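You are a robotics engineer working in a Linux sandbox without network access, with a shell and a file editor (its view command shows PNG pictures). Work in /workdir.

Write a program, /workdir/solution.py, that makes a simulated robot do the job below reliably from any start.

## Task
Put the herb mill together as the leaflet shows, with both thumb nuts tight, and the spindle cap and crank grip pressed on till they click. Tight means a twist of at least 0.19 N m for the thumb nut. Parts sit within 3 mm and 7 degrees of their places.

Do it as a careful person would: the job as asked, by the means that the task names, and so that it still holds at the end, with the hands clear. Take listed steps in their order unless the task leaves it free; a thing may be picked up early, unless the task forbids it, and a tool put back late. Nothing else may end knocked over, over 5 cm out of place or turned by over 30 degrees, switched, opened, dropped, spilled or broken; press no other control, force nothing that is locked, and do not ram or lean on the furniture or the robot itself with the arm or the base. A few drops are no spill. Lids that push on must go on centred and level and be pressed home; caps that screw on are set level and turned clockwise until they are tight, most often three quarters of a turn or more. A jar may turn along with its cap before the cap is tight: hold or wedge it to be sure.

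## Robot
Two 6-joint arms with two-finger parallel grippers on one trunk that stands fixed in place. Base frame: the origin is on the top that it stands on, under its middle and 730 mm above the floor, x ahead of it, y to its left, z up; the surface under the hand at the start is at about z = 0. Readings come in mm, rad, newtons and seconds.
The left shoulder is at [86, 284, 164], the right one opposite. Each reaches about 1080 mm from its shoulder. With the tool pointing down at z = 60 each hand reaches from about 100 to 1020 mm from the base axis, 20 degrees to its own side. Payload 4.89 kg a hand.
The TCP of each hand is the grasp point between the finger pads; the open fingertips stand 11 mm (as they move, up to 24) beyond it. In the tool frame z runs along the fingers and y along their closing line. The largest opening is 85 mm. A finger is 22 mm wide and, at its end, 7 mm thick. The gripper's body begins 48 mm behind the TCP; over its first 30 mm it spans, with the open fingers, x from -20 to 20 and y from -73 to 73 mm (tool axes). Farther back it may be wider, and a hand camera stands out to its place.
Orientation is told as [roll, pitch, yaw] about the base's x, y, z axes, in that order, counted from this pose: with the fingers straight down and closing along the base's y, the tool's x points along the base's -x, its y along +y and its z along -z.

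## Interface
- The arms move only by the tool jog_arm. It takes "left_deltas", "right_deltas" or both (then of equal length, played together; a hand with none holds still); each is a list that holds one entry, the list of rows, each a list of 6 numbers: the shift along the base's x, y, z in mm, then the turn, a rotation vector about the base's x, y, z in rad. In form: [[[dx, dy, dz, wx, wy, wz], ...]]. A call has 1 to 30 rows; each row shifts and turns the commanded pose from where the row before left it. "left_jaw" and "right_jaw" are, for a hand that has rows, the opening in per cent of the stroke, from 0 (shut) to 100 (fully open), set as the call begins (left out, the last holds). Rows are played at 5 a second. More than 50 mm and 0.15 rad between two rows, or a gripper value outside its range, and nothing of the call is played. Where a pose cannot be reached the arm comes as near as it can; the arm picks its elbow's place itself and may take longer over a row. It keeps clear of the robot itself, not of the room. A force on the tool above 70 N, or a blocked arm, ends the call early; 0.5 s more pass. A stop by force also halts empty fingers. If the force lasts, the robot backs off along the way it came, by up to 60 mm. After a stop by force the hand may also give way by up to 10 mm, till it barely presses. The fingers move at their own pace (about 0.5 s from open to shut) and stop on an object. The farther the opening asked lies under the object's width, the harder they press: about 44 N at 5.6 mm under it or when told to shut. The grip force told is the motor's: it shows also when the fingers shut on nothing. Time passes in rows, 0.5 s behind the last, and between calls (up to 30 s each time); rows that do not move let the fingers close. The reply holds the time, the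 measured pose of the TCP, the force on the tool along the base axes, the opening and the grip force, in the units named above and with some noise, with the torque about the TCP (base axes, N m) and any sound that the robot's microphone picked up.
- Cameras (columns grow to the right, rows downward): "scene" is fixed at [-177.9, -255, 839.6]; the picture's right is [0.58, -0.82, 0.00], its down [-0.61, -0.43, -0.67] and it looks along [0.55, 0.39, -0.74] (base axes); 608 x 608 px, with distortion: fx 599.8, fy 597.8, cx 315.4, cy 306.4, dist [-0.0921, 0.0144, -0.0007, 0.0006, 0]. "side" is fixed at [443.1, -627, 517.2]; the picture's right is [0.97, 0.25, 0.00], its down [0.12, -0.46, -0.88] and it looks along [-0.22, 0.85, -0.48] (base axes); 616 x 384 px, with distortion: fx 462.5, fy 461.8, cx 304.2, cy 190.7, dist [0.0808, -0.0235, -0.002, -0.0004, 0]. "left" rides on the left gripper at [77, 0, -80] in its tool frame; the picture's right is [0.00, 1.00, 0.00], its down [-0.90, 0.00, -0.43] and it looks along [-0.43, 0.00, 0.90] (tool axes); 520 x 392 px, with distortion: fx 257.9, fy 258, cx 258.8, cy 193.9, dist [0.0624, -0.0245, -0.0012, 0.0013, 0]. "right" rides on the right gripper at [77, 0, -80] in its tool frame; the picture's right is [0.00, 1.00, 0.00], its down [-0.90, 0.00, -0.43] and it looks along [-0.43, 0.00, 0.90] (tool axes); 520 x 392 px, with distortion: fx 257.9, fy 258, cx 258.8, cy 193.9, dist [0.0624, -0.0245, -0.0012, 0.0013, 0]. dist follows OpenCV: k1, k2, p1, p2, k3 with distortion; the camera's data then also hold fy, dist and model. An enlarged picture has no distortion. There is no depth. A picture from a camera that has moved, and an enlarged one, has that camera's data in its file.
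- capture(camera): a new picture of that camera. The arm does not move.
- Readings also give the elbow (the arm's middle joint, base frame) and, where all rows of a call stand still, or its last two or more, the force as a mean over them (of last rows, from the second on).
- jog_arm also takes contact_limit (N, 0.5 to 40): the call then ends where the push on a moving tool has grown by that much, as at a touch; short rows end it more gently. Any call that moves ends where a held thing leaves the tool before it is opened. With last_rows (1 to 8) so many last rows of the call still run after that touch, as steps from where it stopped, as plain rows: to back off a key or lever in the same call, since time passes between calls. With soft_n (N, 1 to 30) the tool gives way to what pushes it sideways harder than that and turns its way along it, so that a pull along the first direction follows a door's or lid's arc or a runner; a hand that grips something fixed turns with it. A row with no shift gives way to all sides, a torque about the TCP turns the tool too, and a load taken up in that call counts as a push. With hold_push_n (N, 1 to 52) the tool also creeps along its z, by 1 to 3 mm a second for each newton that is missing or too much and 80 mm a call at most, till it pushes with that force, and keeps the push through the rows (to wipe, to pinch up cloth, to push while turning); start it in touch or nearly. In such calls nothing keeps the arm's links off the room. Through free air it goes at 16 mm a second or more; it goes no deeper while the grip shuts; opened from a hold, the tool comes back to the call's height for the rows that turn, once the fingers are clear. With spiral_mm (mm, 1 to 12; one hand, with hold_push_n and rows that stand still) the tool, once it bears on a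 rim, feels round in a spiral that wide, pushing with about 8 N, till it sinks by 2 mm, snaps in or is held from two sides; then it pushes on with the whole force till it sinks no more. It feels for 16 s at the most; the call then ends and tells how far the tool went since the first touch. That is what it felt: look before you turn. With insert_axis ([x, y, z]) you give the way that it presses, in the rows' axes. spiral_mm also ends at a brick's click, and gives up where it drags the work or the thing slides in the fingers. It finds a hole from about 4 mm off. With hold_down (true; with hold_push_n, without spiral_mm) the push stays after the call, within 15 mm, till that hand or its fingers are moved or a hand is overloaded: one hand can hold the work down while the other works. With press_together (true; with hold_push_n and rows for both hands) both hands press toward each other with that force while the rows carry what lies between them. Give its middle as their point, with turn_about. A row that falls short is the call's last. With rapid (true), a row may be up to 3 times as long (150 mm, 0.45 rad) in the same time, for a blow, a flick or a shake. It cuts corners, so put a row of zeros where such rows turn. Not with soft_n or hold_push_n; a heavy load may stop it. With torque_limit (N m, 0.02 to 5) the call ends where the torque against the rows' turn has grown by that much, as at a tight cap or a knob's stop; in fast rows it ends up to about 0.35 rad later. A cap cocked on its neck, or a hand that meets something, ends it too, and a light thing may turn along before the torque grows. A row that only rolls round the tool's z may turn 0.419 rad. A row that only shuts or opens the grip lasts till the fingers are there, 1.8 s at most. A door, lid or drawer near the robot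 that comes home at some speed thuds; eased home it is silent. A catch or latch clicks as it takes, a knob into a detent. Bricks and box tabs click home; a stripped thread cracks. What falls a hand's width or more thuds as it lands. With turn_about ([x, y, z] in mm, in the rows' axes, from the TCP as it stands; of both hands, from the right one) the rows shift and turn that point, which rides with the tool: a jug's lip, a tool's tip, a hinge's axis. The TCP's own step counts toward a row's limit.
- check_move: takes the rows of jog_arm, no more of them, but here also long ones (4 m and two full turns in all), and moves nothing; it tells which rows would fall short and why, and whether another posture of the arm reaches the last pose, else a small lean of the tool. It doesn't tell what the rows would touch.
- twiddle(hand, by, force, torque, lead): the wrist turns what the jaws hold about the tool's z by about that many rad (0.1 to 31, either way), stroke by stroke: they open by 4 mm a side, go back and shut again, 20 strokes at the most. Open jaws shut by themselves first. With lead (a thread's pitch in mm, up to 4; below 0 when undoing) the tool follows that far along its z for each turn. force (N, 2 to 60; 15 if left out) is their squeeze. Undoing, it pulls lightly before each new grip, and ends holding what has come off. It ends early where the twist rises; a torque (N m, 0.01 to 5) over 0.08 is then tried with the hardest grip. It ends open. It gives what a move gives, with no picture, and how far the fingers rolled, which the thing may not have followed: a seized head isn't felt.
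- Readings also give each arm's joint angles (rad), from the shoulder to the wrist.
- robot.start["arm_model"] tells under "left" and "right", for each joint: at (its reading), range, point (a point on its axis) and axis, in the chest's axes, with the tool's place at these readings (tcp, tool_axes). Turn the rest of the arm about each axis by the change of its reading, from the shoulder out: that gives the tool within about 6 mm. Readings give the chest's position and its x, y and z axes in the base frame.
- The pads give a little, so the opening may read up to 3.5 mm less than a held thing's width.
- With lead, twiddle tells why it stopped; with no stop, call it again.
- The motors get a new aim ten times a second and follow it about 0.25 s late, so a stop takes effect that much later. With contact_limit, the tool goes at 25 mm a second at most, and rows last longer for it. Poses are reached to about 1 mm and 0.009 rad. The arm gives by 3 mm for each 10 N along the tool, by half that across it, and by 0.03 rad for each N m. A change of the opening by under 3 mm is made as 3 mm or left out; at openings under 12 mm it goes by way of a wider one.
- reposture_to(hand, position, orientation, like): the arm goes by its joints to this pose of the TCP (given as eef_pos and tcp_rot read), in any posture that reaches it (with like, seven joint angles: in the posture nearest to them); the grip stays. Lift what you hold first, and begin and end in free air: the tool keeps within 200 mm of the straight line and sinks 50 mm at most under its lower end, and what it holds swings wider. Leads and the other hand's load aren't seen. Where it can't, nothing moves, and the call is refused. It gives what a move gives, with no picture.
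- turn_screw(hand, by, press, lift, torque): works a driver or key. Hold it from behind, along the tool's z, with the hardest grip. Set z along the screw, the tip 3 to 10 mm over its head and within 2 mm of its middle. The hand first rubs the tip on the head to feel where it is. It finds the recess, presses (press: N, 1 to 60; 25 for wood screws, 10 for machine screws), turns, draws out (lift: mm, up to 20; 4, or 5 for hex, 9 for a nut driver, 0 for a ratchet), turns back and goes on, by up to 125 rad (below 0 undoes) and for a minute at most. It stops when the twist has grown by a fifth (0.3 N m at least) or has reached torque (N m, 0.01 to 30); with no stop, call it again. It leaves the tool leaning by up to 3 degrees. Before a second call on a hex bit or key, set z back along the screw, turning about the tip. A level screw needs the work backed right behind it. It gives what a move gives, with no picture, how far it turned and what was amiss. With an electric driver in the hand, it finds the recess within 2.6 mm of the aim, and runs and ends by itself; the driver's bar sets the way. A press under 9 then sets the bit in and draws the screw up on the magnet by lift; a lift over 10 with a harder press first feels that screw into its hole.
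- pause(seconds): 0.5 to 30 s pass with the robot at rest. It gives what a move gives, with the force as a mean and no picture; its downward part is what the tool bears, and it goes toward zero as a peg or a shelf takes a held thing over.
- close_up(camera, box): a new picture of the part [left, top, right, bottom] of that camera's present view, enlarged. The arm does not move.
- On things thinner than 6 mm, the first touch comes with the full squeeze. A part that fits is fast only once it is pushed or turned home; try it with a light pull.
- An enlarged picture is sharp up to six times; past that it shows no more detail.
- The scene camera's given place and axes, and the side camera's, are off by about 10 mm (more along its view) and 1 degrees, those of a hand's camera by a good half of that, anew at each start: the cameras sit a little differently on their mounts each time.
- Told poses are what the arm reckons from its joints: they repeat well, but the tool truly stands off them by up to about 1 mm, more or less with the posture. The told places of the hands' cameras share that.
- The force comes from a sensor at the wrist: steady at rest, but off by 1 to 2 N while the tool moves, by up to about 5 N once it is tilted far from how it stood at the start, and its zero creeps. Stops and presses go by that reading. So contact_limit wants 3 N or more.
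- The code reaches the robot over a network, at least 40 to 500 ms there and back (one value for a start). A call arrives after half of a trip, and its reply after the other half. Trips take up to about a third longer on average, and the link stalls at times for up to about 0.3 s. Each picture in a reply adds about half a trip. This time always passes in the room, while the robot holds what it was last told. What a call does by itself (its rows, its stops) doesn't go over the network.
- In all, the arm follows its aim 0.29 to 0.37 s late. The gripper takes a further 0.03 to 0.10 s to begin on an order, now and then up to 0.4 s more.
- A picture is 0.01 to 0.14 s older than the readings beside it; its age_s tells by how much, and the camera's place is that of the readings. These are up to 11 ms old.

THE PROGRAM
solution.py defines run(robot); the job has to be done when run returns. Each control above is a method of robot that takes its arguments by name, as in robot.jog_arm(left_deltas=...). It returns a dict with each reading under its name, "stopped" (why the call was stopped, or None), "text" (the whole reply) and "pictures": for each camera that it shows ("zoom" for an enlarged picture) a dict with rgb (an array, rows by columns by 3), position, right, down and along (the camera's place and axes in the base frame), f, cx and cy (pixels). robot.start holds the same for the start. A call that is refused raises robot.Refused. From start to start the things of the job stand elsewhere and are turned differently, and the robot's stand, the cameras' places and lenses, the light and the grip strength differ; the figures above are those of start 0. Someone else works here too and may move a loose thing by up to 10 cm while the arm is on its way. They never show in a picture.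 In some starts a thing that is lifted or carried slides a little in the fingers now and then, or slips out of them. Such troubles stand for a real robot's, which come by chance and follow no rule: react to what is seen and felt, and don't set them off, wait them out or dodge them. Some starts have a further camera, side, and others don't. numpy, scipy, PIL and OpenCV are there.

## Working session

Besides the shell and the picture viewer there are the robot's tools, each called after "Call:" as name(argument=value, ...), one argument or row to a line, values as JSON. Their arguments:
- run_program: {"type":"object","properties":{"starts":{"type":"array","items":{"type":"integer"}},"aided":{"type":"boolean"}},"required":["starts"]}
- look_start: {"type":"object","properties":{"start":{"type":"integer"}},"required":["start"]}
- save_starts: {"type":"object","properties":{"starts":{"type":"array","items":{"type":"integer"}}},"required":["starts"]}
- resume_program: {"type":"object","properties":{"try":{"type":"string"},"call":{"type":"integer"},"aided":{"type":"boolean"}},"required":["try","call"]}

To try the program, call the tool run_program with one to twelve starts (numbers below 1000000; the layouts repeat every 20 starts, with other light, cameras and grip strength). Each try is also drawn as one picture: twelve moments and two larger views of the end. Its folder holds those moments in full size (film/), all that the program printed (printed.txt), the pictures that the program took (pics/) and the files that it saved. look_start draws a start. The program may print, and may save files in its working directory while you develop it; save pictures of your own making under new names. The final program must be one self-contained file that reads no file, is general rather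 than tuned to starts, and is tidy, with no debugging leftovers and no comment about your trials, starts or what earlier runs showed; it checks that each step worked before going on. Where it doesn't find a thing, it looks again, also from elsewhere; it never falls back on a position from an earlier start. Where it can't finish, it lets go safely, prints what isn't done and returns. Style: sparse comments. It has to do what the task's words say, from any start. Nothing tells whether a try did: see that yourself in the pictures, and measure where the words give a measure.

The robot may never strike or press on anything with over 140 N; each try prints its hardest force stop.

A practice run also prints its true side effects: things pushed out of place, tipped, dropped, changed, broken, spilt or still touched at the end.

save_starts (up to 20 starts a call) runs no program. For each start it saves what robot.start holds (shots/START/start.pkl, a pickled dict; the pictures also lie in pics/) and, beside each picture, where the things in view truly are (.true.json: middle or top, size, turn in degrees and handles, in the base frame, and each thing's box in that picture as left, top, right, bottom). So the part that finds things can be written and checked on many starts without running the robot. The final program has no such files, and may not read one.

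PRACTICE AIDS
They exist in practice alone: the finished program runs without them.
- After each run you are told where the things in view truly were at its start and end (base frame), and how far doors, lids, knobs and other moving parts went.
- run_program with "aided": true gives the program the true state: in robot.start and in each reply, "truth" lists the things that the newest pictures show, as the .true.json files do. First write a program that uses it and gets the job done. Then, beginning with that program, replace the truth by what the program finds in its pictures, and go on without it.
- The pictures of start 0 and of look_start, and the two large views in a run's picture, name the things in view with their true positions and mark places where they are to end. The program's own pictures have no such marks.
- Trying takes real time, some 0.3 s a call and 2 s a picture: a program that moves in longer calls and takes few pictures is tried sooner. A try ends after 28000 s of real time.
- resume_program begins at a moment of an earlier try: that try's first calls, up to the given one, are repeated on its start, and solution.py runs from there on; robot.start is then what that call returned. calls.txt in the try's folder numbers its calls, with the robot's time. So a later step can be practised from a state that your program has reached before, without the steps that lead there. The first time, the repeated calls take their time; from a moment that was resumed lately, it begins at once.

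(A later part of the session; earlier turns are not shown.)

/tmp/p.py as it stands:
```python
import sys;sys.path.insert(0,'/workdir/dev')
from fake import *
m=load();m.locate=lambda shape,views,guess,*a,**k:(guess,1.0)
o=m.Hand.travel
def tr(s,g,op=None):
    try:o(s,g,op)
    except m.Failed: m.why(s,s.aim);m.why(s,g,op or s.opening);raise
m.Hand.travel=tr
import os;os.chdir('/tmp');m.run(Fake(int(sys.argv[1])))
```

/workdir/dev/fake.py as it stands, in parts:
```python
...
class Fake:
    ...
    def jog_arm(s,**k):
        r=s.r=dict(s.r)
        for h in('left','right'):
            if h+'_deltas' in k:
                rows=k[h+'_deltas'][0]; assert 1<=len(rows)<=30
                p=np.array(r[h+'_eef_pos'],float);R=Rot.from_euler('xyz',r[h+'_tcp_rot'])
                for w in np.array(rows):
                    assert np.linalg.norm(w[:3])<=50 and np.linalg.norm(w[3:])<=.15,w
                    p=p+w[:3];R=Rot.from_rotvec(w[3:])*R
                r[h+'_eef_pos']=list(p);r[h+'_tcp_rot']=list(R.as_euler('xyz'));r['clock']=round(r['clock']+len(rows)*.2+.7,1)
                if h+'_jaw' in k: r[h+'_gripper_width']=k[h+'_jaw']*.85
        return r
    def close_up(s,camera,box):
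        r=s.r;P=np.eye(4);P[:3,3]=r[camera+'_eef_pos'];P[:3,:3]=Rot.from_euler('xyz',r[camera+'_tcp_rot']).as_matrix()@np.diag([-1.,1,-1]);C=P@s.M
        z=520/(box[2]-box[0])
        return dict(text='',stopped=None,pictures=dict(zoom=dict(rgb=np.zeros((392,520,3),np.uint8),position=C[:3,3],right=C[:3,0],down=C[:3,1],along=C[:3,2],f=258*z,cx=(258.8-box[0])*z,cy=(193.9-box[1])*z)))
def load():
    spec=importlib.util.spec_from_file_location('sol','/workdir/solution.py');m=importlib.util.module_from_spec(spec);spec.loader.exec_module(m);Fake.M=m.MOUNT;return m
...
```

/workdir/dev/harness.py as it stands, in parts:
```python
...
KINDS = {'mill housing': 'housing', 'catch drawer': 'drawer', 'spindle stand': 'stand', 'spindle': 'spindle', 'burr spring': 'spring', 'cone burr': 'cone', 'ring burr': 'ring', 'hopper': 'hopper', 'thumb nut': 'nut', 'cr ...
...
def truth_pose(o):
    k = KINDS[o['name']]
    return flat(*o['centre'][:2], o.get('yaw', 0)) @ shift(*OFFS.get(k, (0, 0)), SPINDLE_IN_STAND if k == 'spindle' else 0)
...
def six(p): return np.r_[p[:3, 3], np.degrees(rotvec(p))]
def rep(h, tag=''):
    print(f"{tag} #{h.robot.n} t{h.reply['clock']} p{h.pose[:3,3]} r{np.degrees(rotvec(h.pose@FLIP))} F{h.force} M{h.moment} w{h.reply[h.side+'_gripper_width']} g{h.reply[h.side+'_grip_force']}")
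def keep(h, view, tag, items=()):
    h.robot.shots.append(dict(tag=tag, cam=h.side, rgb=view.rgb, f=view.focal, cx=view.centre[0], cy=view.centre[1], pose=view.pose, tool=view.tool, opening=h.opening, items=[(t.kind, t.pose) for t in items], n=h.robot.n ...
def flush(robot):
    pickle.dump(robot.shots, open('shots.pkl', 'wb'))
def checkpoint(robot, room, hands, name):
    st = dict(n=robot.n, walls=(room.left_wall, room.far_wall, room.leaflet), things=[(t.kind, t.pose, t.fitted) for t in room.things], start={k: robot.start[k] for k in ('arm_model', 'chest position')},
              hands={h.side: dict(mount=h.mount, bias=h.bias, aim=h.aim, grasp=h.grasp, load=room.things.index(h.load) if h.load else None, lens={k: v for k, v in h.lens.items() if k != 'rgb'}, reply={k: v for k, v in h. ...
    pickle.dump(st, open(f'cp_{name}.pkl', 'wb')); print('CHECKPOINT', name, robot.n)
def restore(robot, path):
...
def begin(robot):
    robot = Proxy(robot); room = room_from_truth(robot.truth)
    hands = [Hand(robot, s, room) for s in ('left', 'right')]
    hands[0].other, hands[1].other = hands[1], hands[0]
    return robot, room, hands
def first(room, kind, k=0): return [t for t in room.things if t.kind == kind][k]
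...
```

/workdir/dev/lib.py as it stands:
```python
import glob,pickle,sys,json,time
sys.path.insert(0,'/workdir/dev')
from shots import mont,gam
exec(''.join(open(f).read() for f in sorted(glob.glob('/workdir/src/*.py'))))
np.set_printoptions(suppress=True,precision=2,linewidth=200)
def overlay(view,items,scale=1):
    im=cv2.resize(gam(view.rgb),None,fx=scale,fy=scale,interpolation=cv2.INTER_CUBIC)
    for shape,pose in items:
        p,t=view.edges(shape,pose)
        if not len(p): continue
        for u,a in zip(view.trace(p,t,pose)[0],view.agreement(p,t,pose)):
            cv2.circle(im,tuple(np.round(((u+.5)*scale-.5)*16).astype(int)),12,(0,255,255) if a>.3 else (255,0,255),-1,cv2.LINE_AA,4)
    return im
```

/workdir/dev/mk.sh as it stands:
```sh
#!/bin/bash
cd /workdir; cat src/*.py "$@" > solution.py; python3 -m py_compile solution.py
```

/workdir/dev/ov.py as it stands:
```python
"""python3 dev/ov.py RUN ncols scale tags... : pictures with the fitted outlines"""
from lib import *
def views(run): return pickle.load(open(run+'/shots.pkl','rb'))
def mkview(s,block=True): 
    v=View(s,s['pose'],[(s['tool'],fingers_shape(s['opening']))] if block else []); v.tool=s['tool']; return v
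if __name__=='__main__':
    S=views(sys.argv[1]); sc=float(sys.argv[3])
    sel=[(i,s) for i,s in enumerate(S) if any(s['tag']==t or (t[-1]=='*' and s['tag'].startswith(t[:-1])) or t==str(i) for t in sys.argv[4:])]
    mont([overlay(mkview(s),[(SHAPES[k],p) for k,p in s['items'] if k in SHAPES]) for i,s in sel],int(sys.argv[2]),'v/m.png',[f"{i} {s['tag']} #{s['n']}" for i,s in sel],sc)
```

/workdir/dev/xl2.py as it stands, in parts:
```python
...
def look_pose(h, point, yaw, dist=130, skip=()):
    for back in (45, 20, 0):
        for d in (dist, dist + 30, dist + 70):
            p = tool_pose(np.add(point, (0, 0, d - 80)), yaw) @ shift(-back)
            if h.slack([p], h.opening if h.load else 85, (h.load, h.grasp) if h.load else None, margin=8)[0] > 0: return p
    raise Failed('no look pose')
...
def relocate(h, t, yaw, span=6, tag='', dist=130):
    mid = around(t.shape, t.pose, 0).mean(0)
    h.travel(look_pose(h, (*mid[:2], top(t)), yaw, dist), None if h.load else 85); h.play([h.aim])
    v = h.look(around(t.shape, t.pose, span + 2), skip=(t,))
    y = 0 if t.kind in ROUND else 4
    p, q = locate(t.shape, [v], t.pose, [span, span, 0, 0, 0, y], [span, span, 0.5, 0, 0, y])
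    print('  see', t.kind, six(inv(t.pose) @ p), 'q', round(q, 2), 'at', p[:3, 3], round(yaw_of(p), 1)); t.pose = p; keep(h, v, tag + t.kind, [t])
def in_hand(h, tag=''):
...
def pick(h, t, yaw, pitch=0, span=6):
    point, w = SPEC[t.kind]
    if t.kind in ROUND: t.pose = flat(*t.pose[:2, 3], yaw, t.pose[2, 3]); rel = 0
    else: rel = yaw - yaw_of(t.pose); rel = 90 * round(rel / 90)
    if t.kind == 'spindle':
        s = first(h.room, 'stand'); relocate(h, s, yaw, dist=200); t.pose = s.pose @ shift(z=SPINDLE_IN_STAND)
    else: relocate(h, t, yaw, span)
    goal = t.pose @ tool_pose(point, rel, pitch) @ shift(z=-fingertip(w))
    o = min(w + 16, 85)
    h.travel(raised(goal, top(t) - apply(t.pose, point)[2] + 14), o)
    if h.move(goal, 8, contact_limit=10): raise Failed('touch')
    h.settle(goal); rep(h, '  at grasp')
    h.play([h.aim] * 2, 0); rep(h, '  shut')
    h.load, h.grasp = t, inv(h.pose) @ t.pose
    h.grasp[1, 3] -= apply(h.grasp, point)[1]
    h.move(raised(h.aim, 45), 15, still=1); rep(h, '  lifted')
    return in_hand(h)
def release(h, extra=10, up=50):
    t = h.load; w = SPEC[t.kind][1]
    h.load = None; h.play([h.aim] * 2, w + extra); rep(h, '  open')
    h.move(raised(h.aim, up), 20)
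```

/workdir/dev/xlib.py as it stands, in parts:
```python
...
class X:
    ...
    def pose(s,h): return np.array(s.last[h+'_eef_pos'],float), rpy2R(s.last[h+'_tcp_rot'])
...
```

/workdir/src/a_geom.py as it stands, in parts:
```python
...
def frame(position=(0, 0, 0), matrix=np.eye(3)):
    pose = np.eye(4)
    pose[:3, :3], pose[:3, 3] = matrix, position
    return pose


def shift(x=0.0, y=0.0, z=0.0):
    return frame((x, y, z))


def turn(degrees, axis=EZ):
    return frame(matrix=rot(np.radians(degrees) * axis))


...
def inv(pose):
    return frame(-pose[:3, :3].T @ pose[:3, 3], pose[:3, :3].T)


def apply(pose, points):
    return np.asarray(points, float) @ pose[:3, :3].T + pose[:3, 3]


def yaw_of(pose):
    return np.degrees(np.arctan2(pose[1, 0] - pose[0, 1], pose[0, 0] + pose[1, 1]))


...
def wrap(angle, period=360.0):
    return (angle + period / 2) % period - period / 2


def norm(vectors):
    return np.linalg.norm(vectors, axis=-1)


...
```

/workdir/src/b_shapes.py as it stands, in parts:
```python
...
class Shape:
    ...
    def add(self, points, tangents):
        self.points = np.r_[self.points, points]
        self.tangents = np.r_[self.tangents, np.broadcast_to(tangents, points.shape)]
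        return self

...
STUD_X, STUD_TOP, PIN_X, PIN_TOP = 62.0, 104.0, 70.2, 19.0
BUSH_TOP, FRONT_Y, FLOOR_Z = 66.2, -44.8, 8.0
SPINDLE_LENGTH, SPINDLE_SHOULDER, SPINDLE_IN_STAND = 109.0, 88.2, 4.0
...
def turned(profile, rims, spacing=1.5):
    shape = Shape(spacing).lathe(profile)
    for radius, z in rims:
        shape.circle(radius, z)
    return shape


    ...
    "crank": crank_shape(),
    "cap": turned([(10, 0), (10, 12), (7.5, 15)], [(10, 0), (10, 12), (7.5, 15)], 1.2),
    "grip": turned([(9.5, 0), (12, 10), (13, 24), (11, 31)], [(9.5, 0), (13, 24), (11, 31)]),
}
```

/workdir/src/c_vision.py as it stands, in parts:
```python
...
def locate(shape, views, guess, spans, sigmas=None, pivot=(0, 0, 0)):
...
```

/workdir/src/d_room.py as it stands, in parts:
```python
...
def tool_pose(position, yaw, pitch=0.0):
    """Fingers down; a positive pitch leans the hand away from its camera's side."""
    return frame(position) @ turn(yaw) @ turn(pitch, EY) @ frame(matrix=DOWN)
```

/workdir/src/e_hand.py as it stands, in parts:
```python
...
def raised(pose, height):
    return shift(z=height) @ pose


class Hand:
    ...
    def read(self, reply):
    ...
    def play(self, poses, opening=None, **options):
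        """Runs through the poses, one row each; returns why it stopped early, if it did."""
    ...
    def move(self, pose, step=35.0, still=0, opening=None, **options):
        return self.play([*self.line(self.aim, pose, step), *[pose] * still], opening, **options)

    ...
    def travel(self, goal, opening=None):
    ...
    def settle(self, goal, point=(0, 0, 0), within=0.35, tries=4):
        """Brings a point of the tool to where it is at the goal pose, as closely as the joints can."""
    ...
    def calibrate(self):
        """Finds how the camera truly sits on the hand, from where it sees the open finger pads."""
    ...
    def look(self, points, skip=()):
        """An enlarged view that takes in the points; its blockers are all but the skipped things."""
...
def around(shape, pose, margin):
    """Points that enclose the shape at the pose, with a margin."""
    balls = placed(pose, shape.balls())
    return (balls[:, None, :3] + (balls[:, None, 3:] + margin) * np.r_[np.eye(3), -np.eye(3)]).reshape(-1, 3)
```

View /workdir/v/m.png

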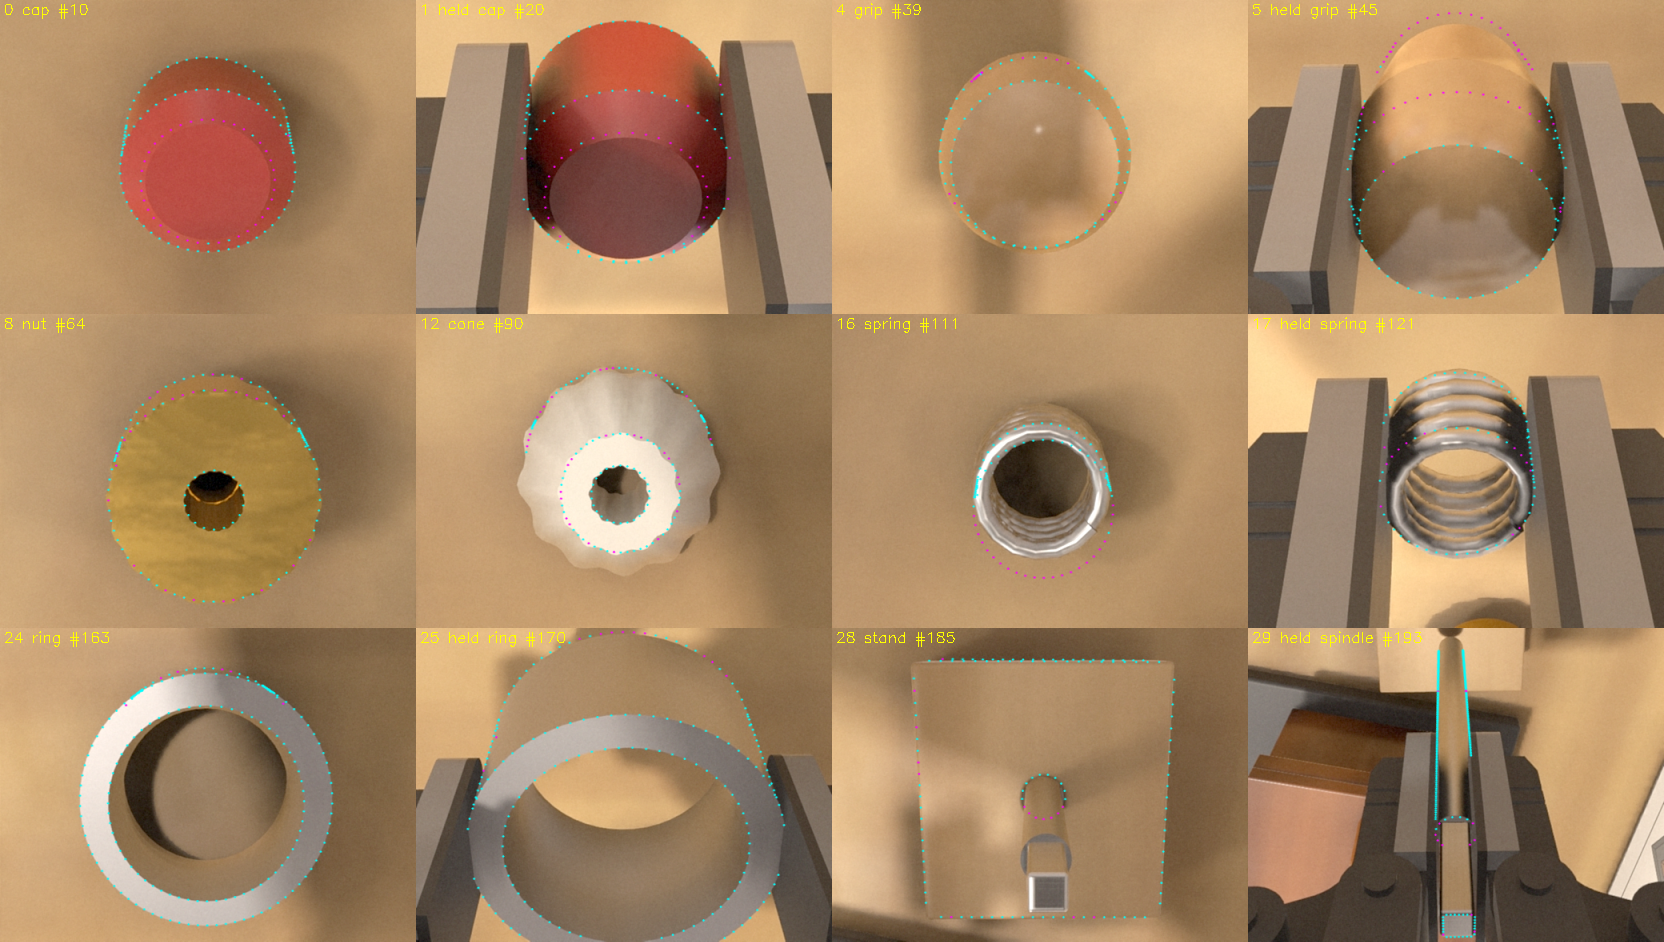

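View /workdir/v/m2.png

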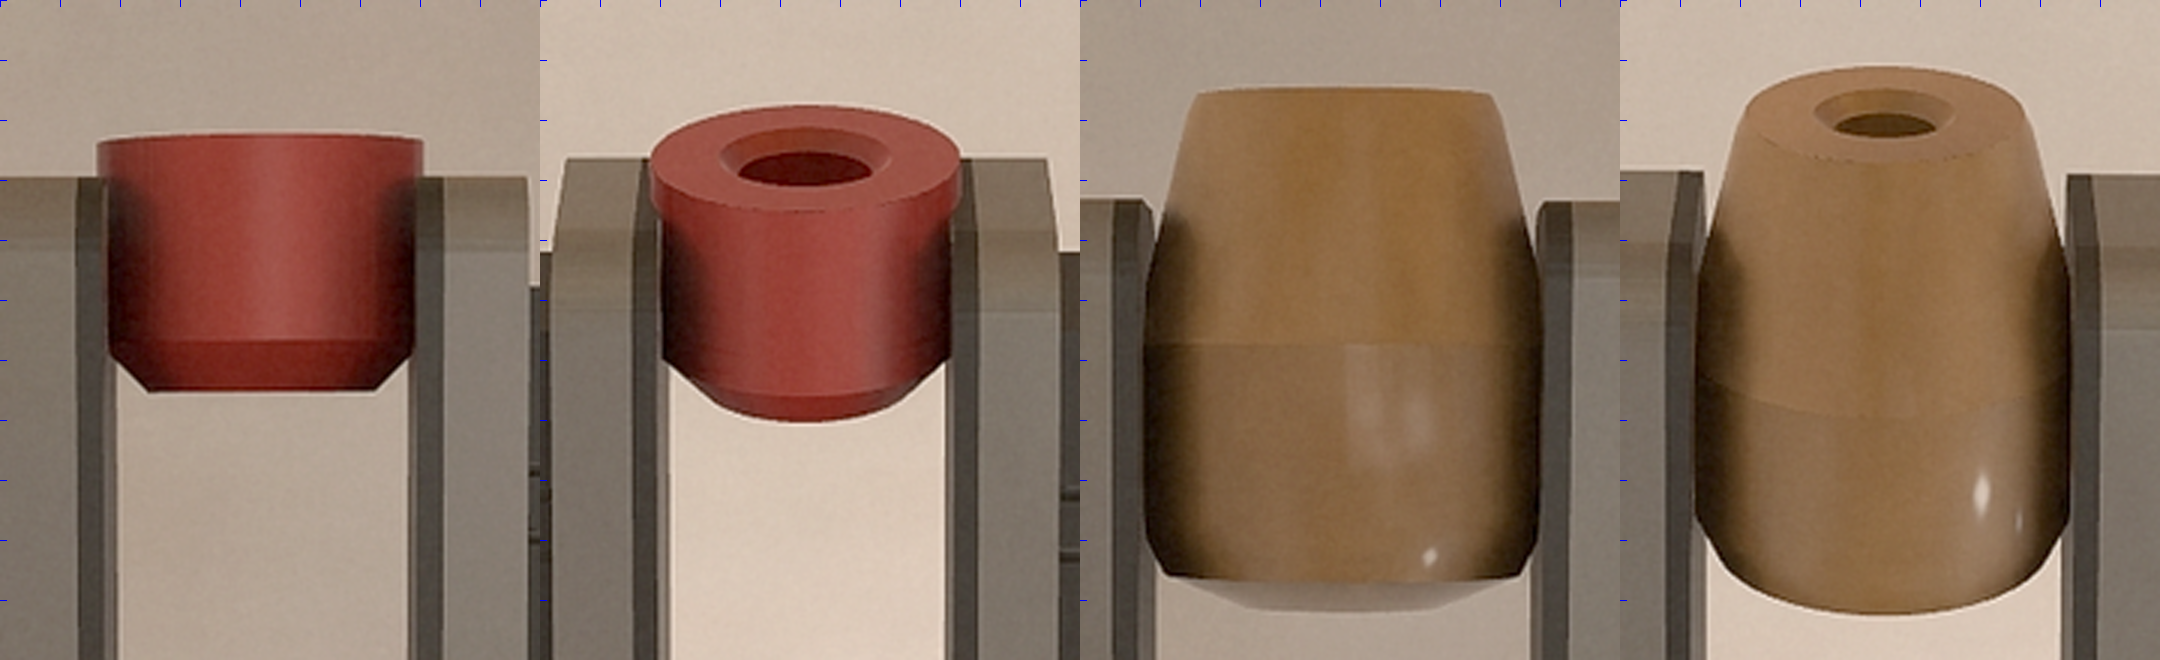

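```bash
cd /workdir; python3 - <<'E'
p='src/b_shapes.py';s=open(p).read()
s=s.replace('''turned([(10, 0), (10, 12), (7.5, 15)], [(10, 0), (10, 12), (7.5, 15)], 1.2)''','''turned([(10, 0), (10, 12), (7, 15)], [(10, 0), (10, 12), (7, 15)], 1.2)''')
s=s.replace('''turned([(9.5, 0), (12, 10), (13, 24), (11, 31)], [(9.5, 0), (13, 24), (11, 31)])''','''turned([(9, 0), (13, 16), (13, 25), (11, 29), (6, 31)], [(9, 0), (13, 16), (13, 25), (11, 29)])''')
open(p,'w').write(s)
p='dev/xl2.py';s=open(p).read()
s=s.replace("for back in (45, 20, 0):","for back in (77, 45, 20, 0):")
s=s.replace("t.pose = p; keep(h, v, tag + t.kind, [t])","t.pose = p; keep(h, v, tag + t.kind, [t]); return q")
s=s.replace("""    else: relocate(h, t, yaw, span)
""","""    elif relocate(h, t, yaw, span) < .35:
        h.travel(raised(h.aim, 100)); h.robot.capture(camera=h.side)
        t.pose = min((truth_pose(o) for o in h.robot.truth if KINDS.get(o['name']) == t.kind), key=lambda p: norm(p[:2, 3] - t.pose[:2, 3]))
        print('MOVED', t.kind, t.pose[:3, 3]); return pick(h, t, yaw, pitch)
""")
s=s.replace("""    h.move(raised(h.aim, 45), 15, still=1); rep(h, '  lifted')
""","""    p0 = t.pose
    h.move(raised(h.aim, 45 if t.kind != 'spindle' else 60), 15, still=1); rep(h, '  lifted')
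    if h.opening < w - 4:
        h.load = None; t.pose = p0; print('DROPPED'); return pick(h, t, yaw, pitch, 12)
""")
s+='''
def tell(h, *kinds):
    h.robot.capture(camera='side')
    for o in h.robot.truth:
        if KINDS.get(o['name']) in kinds: print('   TRUTH', {k: v for k, v in o.items() if k != 'box'})
def side_shot(h, R, point, rad, tag):
    R.read(h.reply); v = R.look(np.add(point, rad * np.r_[np.eye(3), -np.eye(3)])); keep(R, v, tag)
def mill(h, H, yaw, dist=150):
    h.travel(look_pose(h, apply(H.pose, (0, 0, 66)), yaw, dist)); h.play([h.aim])
    v = h.look(around(H.shape, H.pose, 0), skip=(H,))
    p, q = locate(H.shape, [v], H.pose, [4, 4, 0, 0, 0, 2], [4, 4, 1, 0.2, 0.2, 2], pivot=(0, 0, 66))
    print('  see housing', six(inv(H.pose) @ p), 'q', round(q, 2), 'at', p[:3, 3], round(yaw_of(p), 2))
    d = p @ inv(H.pose)
    for t in h.room.things:
        if t.fitted: t.pose = d @ t.pose
    H.pose = p; keep(h, v, 'housing', [H])
def lower(h, part_pose, depth, limit=4, step=3, point=(0, 0, 0)):
    """part_pose: where the part hovers; goes down by depth"""
    goal = part_pose @ inv(h.grasp)
    h.travel(raised(goal, 20)); h.settle(goal, apply(h.grasp, point)); rep(h, '  hover'); print('  miss', apply(h.load.pose, point) - apply(part_pose, point))
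    s = h.move(raised(h.aim, -depth), step, contact_limit=limit); rep(h, '  lowered'); print('  part at', h.load.pose[:3, 3])
    return s
'''
open(p,'w').write(s)
E
cat > dev/e4.py <<'E'
def run(robot):
    robot, room, (L, R) = begin(robot)
    try:
        print(L.calibrate(), R.calibrate())
        H = first(room, 'housing')
        R.travel(tool_pose((380, -420, 380), 0))
        D = first(room, 'drawer')
        yh = yaw_of(H.pose) + 90
        pick(L, D, wrap(yaw_of(D.pose) + 90))
        mill(L, H, yh, 220)
        g = H.pose @ shift(0, FRONT_Y - 79 - 8, FLOOR_Z + 1.0) @ inv(L.grasp)
        L.travel(raised(g, 25)); L.settle(g); rep(L, 'before opening')
        v = L.look(apply(H.pose, [(-40, -60, 0), (40, -45, 66)])); keep(L, v, 'opening', [H, D])
        checkpoint(robot, room, (L, R), 'opening')
        L.move(shift(*H.pose[:3, 1] * 46) @ L.aim, 4, contact_limit=5); rep(L, 'slid in')
        L.move(raised(L.aim, -2), 1, contact_limit=3); rep(L, 'down')
        release(L, 10, 45)
        y = (inv(H.pose) @ D.pose)[1, 3]; print('drawer y', y)
        g = H.pose @ tool_pose((0, y - 26 - 11 - 6, 8 + 12 + 24), 90)
        L.travel(raised(g, 30), 0); L.move(g, 10, contact_limit=5); rep(L, 'behind knob')
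        L.move(H.pose @ tool_pose((0, FRONT_Y - 37 + 3, 44), 90), 4, contact_limit=5); rep(L, 'pushed'); print((inv(H.pose) @ L.pose)[:3, 3])
        L.move(H.pose @ tool_pose((0, FRONT_Y - 50, 44), 90)); D.pose = H.pose @ shift(0, FRONT_Y, 8); D.fitted = True
        L.move(raised(L.aim, 60), opening=85)
        tell(L, 'housing', 'drawer')
        checkpoint(robot, room, (L, R), 'drawer')
        S = first(room, 'spindle')
        L.grasp = pick(L, S, yaw_of(S.pose) + 90)
        mill(L, H, yh, 250)
        lower(L, H.pose @ turn(0) @ shift(z=BUSH_TOP + 4), 60)
        tell(L, 'housing', 'spindle')
        checkpoint(robot, room, (L, R), 'spindle_in')
        release(L, 12, 60); S.fitted = True
        tell(L, 'housing', 'spindle')
        checkpoint(robot, room, (L, R), 'spindle')
        # palm depth
        for w in (15, 31, 50):
            g = tool_pose(apply(S.pose, (0, 0, SPINDLE_LENGTH + 30)), 0)
            L.move(g, opening=w + 6); L.move(raised(g, -60), 20); L.move(raised(g, -110), 3, contact_limit=4); rep(L, f'palm {w}')
            print('palm at', apply(inv(L.pose) @ S.pose, (0, 0, SPINDLE_LENGTH))); L.move(g, 20)
    except Failed as e: print('FAILED', e)
    finally: flush(robot)
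E
dev/mk.sh dev/harness.py dev/xl2.py dev/e4.py
python3 - <<'E'
p='/workdir/dev/fake.py';s=open(p).read()
s=s.replace("r[h+'_gripper_width']=k[h+'_jaw']*.85","r[h+'_gripper_width']=k[h+'_jaw']*.85 or s.held(h)")
s=s.replace("    def close_up(","    def held(s,h):\n        import inspect\n        for f in inspect.stack():\n            if f.function=='pick': return f.frame.f_locals['w']\n        return 0\n    def capture(s,camera): return dict(text='',stopped=None)\n    def twiddle(s,**k): return s.r\n    def pause(s,**k): return s.r\n    def close_up(")
open(p,'w').write(s)
E
python3 /tmp/p.py 16 | cut -c1-200 | tail -40
```

```text
  at grasp #11 t16.0 p[226.63 197.4   31.91] r[  0.   0. -48.] F[0. 0. 0.] M[0. 0. 0.] w71.4 g0.0
  shut #12 t17.1 p[226.63 197.4   31.91] r[  0.   0. -48.] F[0. 0. 0.] M[0. 0. 0.] w55.4 g0.0
  lifted #13 t18.6 p[226.63 197.4   76.91] r[  0.   0. -48.] F[0. 0. 0.] M[0. 0. 0.] w55.4 g0.0
  in hand drawer [0. 0. 0. 0. 0. 0.] q 1.0
  see housing [0. 0. 0. 0. 0. 0.] q 1.0 at [398.5 161.    0. ] -90.0
before opening #19 t27.8 p[279.7  161.    40.91] r[-0.  0. -0.] F[0. 0. 0.] M[0. 0. 0.] w55.4 g0.0
CHECKPOINT opening 20
slid in #21 t30.9 p[325.7  161.    40.91] r[-0.  0. -0.] F[0. 0. 0.] M[0. 0. 0.] w55.4 g0.0
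down #22 t32.0 p[325.7  161.    38.91] r[-0.  0. -0.] F[0. 0. 0.] M[0. 0. 0.] w55.4 g0.0
  open #23 t33.1 p[325.7  161.    38.91] r[-0.  0. -0.] F[0. 0. 0.] M[0. 0. 0.] w65.4 g0.0
drawer y -85.80000000000007
behind knob #26 t37.4 p[269.7 161.   44. ] r[-0.  0. -0.] F[0. 0. 0.] M[0. 0. 0.] w0 g0.0
pushed #27 t40.7 p[319.7 161.   44. ] r[-0.  0. -0.] F[0. 0. 0.] M[0. 0. 0.] w0 g0.0
[  0.  -78.8  44. ]
   TRUTH {'name': 'mill housing', 'centre': [386.0, 161.0, 52.0], 'size': [160.0, 135.0, 104.0], 'yaw': -90.0, 'tilt': 0, 'foot_top_z': [0.0, 104.0]}
   TRUTH {'name': 'catch drawer', 'centre': [236.0, 187.0, 19.0], 'size': [60.0, 106.0, 38.0], 'yaw': -138.0, 'tilt': 0, 'foot_top_z': [0.0, 38.0]}
CHECKPOINT drawer 30
  see stand [0. 0. 0. 0. 0. 0.] q 1.0 at [410. 289.   0.] -77.0
  at grasp #36 t51.6 p[410.   289.    96.16] r[-0.  0. 13.] F[0. 0. 0.] M[0. 0. 0.] w24.0 g0.0
  shut #37 t52.7 p[410.   289.    96.16] r[-0.  0. 13.] F[0. 0. 0.] M[0. 0. 0.] w8 g0.0
  lifted #38 t54.4 p[410.   289.   156.16] r[-0.  0. 13.] F[0. 0. 0.] M[0. 0. 0.] w8 g0.0
  in hand spindle [0. 0. 0. 0. 0. 0.] q 1.0
  see housing [0. 0. 0. 0. 0. 0.] q 1.0 at [398.5 161.    0. ] -90.0
  hover #44 t61.4 p[398.5  161.   162.36] r[-0.  0. -0.] F[0. 0. 0.] M[0. 0. 0.] w8 g0.0
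  miss [-0. -0. -0.]
  lowered #45 t66.1 p[398.5  161.   102.36] r[-0.  0. -0.] F[0. 0. 0.] M[0. 0. 0.] w8 g0.0
  part at [398.5 161.   10.2]
   TRUTH {'name': 'mill housing', 'centre': [386.0, 161.0, 52.0], 'size': [160.0, 135.0, 104.0], 'yaw': -90.0, 'tilt': 0, 'foot_top_z': [0.0, 104.0]}
   TRUTH {'name': 'spindle', 'centre': [410.0, 289.0, 59.0], 'size': [8.0, 8.0, 109.0], 'yaw': -77.0, 'tilt': 0, 'foot_top_z': [4.0, 113.0]}
CHECKPOINT spindle_in 46
  open #47 t67.2 p[398.5  161.   102.36] r[-0.  0. -0.] F[0. 0. 0.] M[0. 0. 0.] w20.0 g0.0
   TRUTH {'name': 'mill housing', 'centre': [386.0, 161.0, 52.0], 'size': [160.0, 135.0, 104.0], 'yaw': -90.0, 'tilt': 0, 'foot_top_z': [0.0, 104.0]}
   TRUTH {'name': 'spindle', 'centre': [410.0, 289.0, 59.0], 'size': [8.0, 8.0, 109.0], 'yaw': -77.0, 'tilt': 0, 'foot_top_z': [4.0, 113.0]}
CHECKPOINT spindle 49
palm 15 #52 t74.8 p[398.5 161.   39.2] r[-0.  0. -0.] F[0. 0. 0.] M[0. 0. 0.] w21.0 g0.0
palm at [  0.  -0. -80.]
palm 31 #56 t83.0 p[398.5 161.   39.2] r[-0.  0. -0.] F[0. 0. 0.] M[0. 0. 0.] w37.0 g0.0
palm at [  0.  -0. -80.]
palm 50 #60 t91.2 p[398.5 161.   39.2] r[-0.  0. -0.] F[0. 0. 0.] M[0. 0. 0.] w55.99999999999999 g0.0
palm at [  0.  -0. -80.]
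```

Call:
run_program(
  starts=[16],
  aided=true,
)

```text
start 16: the program ran to its end; ended at 116 s after 63 calls; force stops 0; side effects: none; picture: runs/006_start16/film.png
truly, at the start (base frame, mm): mill housing middle [386.0, 161.0, 52.0], turned -90.0 degrees; catch drawer middle [236.0, 187.0, 19.0], turned -138.0 degrees; spindle middle [410.0, 289.0, 59.0], turned -77.0 degrees; burr spring middle [178.0, 45.0, 6.0], turned -15.0 degrees; cone burr middle [376.0, 381.0, 10.0], turned -162.0 degrees; ring burr middle [304.0, 379.0, 15.0], turned -53.0 degrees; hopper middle [379.0, 10.0, 21.0], turned -19.0 degrees; crank middle [100.0, 61.0, 10.0], turned 118.0 degrees; thumb nut middle [153.0, -22.0, 11.0], turned -44.0 degrees; thumb nut middle [209.0, -25.0, 11.0], turned 112.0 degrees; spindle cap middle [168.0, -133.0, 8.0], turned 12.0 degrees; crank grip middle [395.0, -117.0, 16.0], turned 121.0 degrees; leaflet middle [625.0, 50.0, 133.0], turned -89.0 degrees; spindle stand middle [410.0, 289.0, 15.0], turned -77.0 degrees; cornflower tea packet middle [460.0, -222.0, 10.0], turned -90.0 degrees; marigold tea packet middle [360.0, -222.0, 10.0], turned -90.0 degrees
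truly, at the end (base frame, mm): mill housing middle [386.0, 161.0, 52.0], turned -90.0 degrees; catch drawer middle [381.0, 161.0, 29.0], turned -90.0 degrees; spindle middle [478.0, 131.0, 4.0], turned -157.0 degrees; burr spring middle [178.0, 45.0, 6.0], turned -15.0 degrees; cone burr middle [376.0, 381.0, 10.0], turned -162.0 degrees; ring burr middle [304.0, 379.0, 15.0], turned -53.0 degrees; hopper middle [379.0, 10.0, 21.0], turned -19.0 degrees; crank middle [100.0, 61.0, 10.0], turned 118.0 degrees; thumb nut middle [153.0, -22.0, 11.0], turned -44.0 degrees; thumb nut middle [209.0, -25.0, 11.0], turned 112.0 degrees; spindle cap middle [168.0, -133.0, 8.0], turned 12.0 degrees; crank grip middle [395.0, -117.0, 16.0], turned 121.0 degrees; spindle stand middle [410.0, 289.0, 15.0], turned -77.0 degrees; leaflet middle [625.0, 50.0, 133.0], turned -89.0 degrees; cream mailer left back ear middle [411.0, -375.0, 2.0], turned to 0.0 degrees (shut 90.0, open 0.0); cream mailer left outer wall middle [327.0, -368.0, 2.0], turned to -0.0 degrees (shut 90.0, open 0.0)
truly, parts that move: cream mailer left back ear turns from 90 (shut) to 0 (open) degrees: 0 at the start, 0 to 0 on the way, 0 at the end; cream mailer left outer wall turns from 90 (shut) to 0 (open) degrees: -0 at the start, -0 to -0 on the way, -0 at the end; cream mailer back wall turns from 90 (shut) to 0 (open) degrees: -0 at the start, -0 to -0 on the way, -0 at the end
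RUTH {'name': 'mill housing', 'centre': [386.0, 161.0, 52.0], 'size': [160.0, 135.0, 104.0], 'yaw': -90.0, 'tilt': 0, 'foot_top_z': [0.0, 104.0]}
   TRUTH {'name': 'catch drawer', 'centre': [381.0, 161.0, 29.0], 'size': [60.0, 106.0, 38.0], 'yaw': -90.0, 'tilt': 0, 'foot_top_z': [10.0, 48.0]}
CHECKPOINT drawer 31
  see stand [-0.24 -0.41 -0.29  0.    0.   -0.03] q 0.94 at [409.55 289.15  -0.29] -77.0
  at grasp #37 t67.7 p[409.6 289.1  96.3] r[-0.11 -0.01 12.89] F[ 0.1 -0.3  0.1] M[0.   0.03 0.02] w24.0 g0.1
  shut #38 t69.4 p[409.6 289.1  96.3] r[-0.11 -0.01 12.89] F[ 0.1 -0.2  0.5] M[-0.02  0.02  0.02] w7.9 g44.6
  lifted #39 t71.4 p[409.2 289.2 155.9] r[-0.11 -0.01 12.89] F[ 0.   0.  -0.6] M[-0.03  0.01  0.01] w7.9 g44.8
  in hand spindle [ 0.01  2.91 -0.04  0.99 -0.19 -0.  ] q 0.68
  see housing [ 0.32  0.44 -0.1  -0.02  0.    0.13] q 0.88 at [397.87 160.21   0.33] -89.65
  hover #46 t82.0 p[397.  160.  163.5] r[-0.11  1.09 -0.11] F[ 0.3  0.2 -0.5] M[-0.07  0.05  0.02] w7.9 g44.2
  miss [ 0.17 -0.25  0.31]
   [47 jog_arm] stopped in row 4 (left hand): the force on the tool changed by as much as was asked; the commanded pose now lies on the row's line, as far along as the tool got
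  lowered #47 t83.6 p[396.7 160.1 158.2] r[-0.11  0.97 -0.11] F[ 0.2 -0.2  0.7] M[-0.03 -0.04  0.02] w7.9 g44.9
  part at [397.99 160.04  65.54]
   TRUTH {'name': 'mill housing', 'centre': [386.0, 161.0, 52.0], 'size': [160.0, 135.0, 104.0], 'yaw': -90.0, 'tilt': 0, 'foot_top_z': [0.0, 104.0]}
   TRUTH {'name': 'spindle', 'centre': [396.0, 160.0, 120.0], 'size': [8.0, 8.0, 109.0], 'yaw': -90.0, 'tilt': 1, 'foot_top_z': [66.0, 175.0]}
CHECKPOINT spindle_in 48
  open #49 t85.5 p[396.7 160.1 158.2] r[-0.11  1.15 -0.06] F[-0.1 -0.2 -0.2] M[-0.01 -0.01  0.02] w20.4 g0.0
   TRUTH {'name': 'mill housing', 'centre': [386.0, 161.0, 52.0], 'size': [160.0, 135.0, 104.0], 'yaw': -90.0, 'tilt': 0, 'foot_top_z': [0.0, 104.0]}
   TRUTH {'name': 'spindle', 'centre': [478.0, 131.0, 4.0], 'size': [8.0, 8.0, 109.0], 'yaw': -157.0, 'tilt': 90, 'foot_top_z': [0.0, 9.0]}
CHECKPOINT spindle 51
palm 15 #54 t94.8 p[397.6 160.5  95.4] r[0.23 0.   0.4 ] F[0.2 0.2 0.2] M[-0.06  0.03  0.02] w20.4 g0.1
palm at [ -0.36   0.22 -79.14]
palm 31 #58 t104.2 p[397.9 160.5  95.9] r[0.23 0.   0.4 ] F[-0.3 -0.2  0.2] M[-0.01 -0.03  0.  ] w37.2 g0.1
palm at [ -0.06   0.22 -78.64]
palm 50 #62 t113.7 p[398.1 160.7  96.3] r[0.23 0.   0.4 ] F[-0.6  0.2  0.4] M[-0.04 -0.08  0.  ] w56.4 g0.1
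palm at [  0.14   0.02 -78.24]
```

```bash
cd /workdir; head -24 runs/006_start16/printed.txt | cut -c1-260; python3 dev/ov.py runs/006_start16 3 1 drawer 'held*' housing opening
```

```text
0.8978411292852635 0.929482012810026
  see drawer [ 0.76  0.13  0.48  0.    0.   -0.11] q 0.91 at [217.45 206.46   0.48] -138.1
  at grasp #11 t20.2 p[226.4 196.7  32.6] r[  0.     0.   -48.01] F[0.2 0.1 0.4] M[-0.04  0.03  0.02] w71.2 g0.1
  shut #12 t22.6 p[226.2 196.7  32.9] r[  0.     0.   -48.01] F[0.2 0.1 0.2] M[-0.03  0.01  0.02] w55.9 g44.4
  lifted #13 t24.3 p[226.5 196.9  77.7] r[  0.05   0.11 -48.01] F[-0.1  0.1 -1.2] M[-0.04  0.01 -0.02] w55.9 g44.7
  in hand drawer [ 0.05  0.78 -0.34  0.08 -0.06  0.08] q 0.76
  see housing [ 0.47 -1.07  0.42 -0.04  0.01  0.22] q 0.9 at [397.43 160.53   0.42] -89.78
before opening #20 t36.9 p[279.  160.1  44. ] r[ 0.   -0.4   0.23] F[-0.6 -0.1  4.8] M[-0.04 -0.21  0.02] w55.9 g44.4
CHECKPOINT opening 21
   [22 jog_arm] stopped in row 5 (left hand): the force on the tool changed by as much as was asked; the commanded pose now lies on the row's line, as far along as the tool got
slid in #22 t39.2 p[289.8 160.3  43.6] r[ 0.   -0.57  0.11] F[ 1.2 -0.2  2.2] M[-0.03 -0.09  0.  ] w55.9 g44.0
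   [23 jog_arm] stopped in row 2 (left hand): the force on the tool changed by as much as was asked; the commanded pose now lies on the row's line, as far along as the tool got
down #23 t40.4 p[289.5 160.3  43.7] r[ 0.   -0.4   0.11] F[0.3 0.  0.2] M[-0.03 -0.01  0.  ] w55.9 g44.4
  open #24 t41.9 p[289.6 160.3  43.7] r[0.11 0.11 0.11] F[ 0.6  0.1 -0.2] M[-0.01  0.08  0.01] w66.0 g0.1
drawer y -120.82043904197877
behind knob #27 t47.5 p[233.4 159.8  44.3] r[0.17 0.57 0.57] F[ 0.2 -0.1  0. ] M[0.   0.05 0.02] w0.0 g32.5
   [28 jog_arm] stopped in row 22 (left hand): the force on the tool changed by as much as was asked; the commanded pose now lies on the row's line, as far along as the tool got
pushed #28 t53.0 p[316.1 160.3  43.9] r[0.17 0.57 0.57] F[-0.2  0.   0.1] M[-0.03 -0.02  0.  ] w0.0 g32.5
[ -0.1  -81.36  43.42]
   TRUTH {'name': 'mill housing', 'centre': [386.0, 161.0, 52.0], 'size': [160.0, 135.0, 104.0], 'yaw': -90.0, 'tilt': 0, 'foot_top_z': [0.0, 104.0]}
   TRUTH {'name': 'catch drawer', 'centre': [381.0, 161.0, 29.0], 'size': [60.0, 106.0, 38.0], 'yaw': -90.0, 'tilt': 0, 'foot_top_z': [10.0, 48.0]}
CHECKPOINT drawer 31
  see stand [-0.24 -0.41 -0.29  0.    0.   -0.03] q 0.94 at [409.55 289.15  -0.29] -77.0
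  at grasp #37 t67.7 p[409.6 289.1  96.3] r[-0.11 -0.01 12.89] F[ 0.1 -0.3  0.1] M[0.   0.03 0.02] w24.0 g0.1
```

View /workdir/v/m.png

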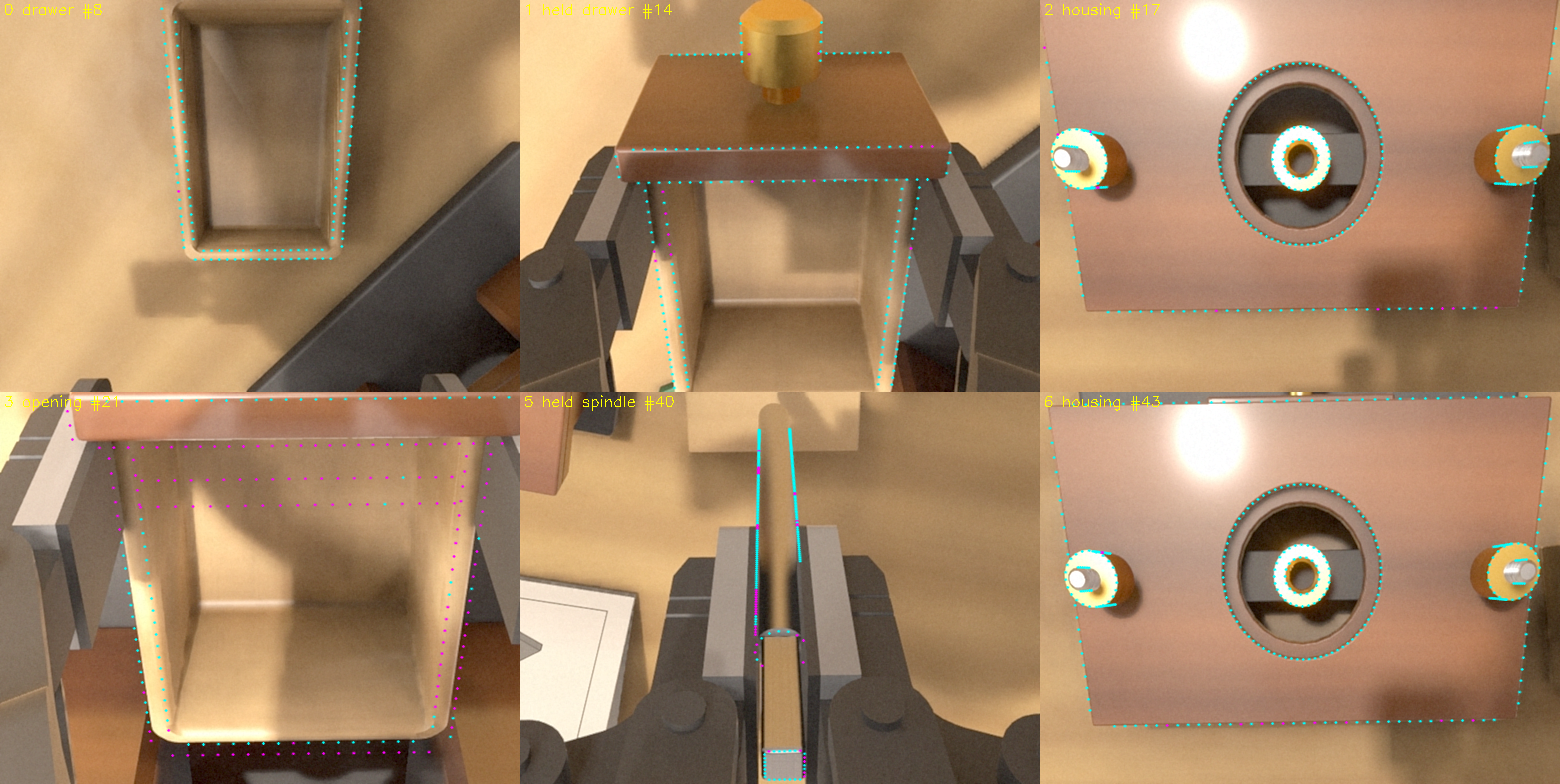

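```bash
cd /workdir; sed -i 's/BUSH_TOP, FRONT_Y, FLOOR_Z = 66.2, -44.8, 8.0/BUSH_TOP, FRONT_Y, FLOOR_Z = 66.2, -44.8, 10.0/' src/b_shapes.py
cat > dev/e5.py <<'E'
def run(robot):
    robot, room, (L, R) = restore(robot, '/workdir/runs/006_start16/cp_drawer.pkl')
    try:
        H = first(room, 'housing'); yh = yaw_of(H.pose) + 90
        S = first(room, 'spindle')
        pick(L, S, yaw_of(S.pose) + 90)
        mill(L, H, yh, 250)
        for dx, dy in ((0, 0), (.8, 0), (-.8, 0), (0, .8), (0, -.8), (1.6, 0), (-1.6, 0), (0, 1.6), (0, -1.6), (2.4, 0), (-2.4, 0)):
            print('OFFSET', dx, dy)
            lower(L, shift(dx, dy) @ H.pose @ shift(z=BUSH_TOP + 3), 12, 6)
            L.move(raised(L.aim, 20))
        print('SPIRAL')
        lower(L, shift(2.5, 2) @ H.pose @ shift(z=BUSH_TOP + 3), 12, 4)
        L.play([L.aim] * 2, hold_push_n=8, spiral_mm=4); rep(L, 'spiral'); print(S.pose[:3, 3])
        L.move(raised(L.aim, -40), 3, contact_limit=6); rep(L, 'bottom'); print(S.pose[:3, 3])
        tell(L, 'housing', 'spindle')
        if S.pose[2, 3] > 60: return
        release(L, 12, 60); S.fitted = True
        tell(L, 'housing', 'spindle')
        checkpoint(robot, room, (L, R), 'spindle')
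        for w in (15, 31, 50):
            g = tool_pose(apply(S.pose, (0, 0, SPINDLE_LENGTH + 30)), 0)
            L.move(g, opening=w + 3); L.move(raised(g, -60), 20); L.move(raised(g, -105), 3, contact_limit=4); rep(L, f'palm {w}')
            print('palm at', apply(inv(L.pose) @ S.pose, (0, 0, SPINDLE_LENGTH))); L.move(g, 20)
    except Failed as e: print('FAILED', e)
    finally: flush(robot)
E
dev/mk.sh dev/harness.py dev/xl2.py dev/e5.py
```

```text
(no output)
```

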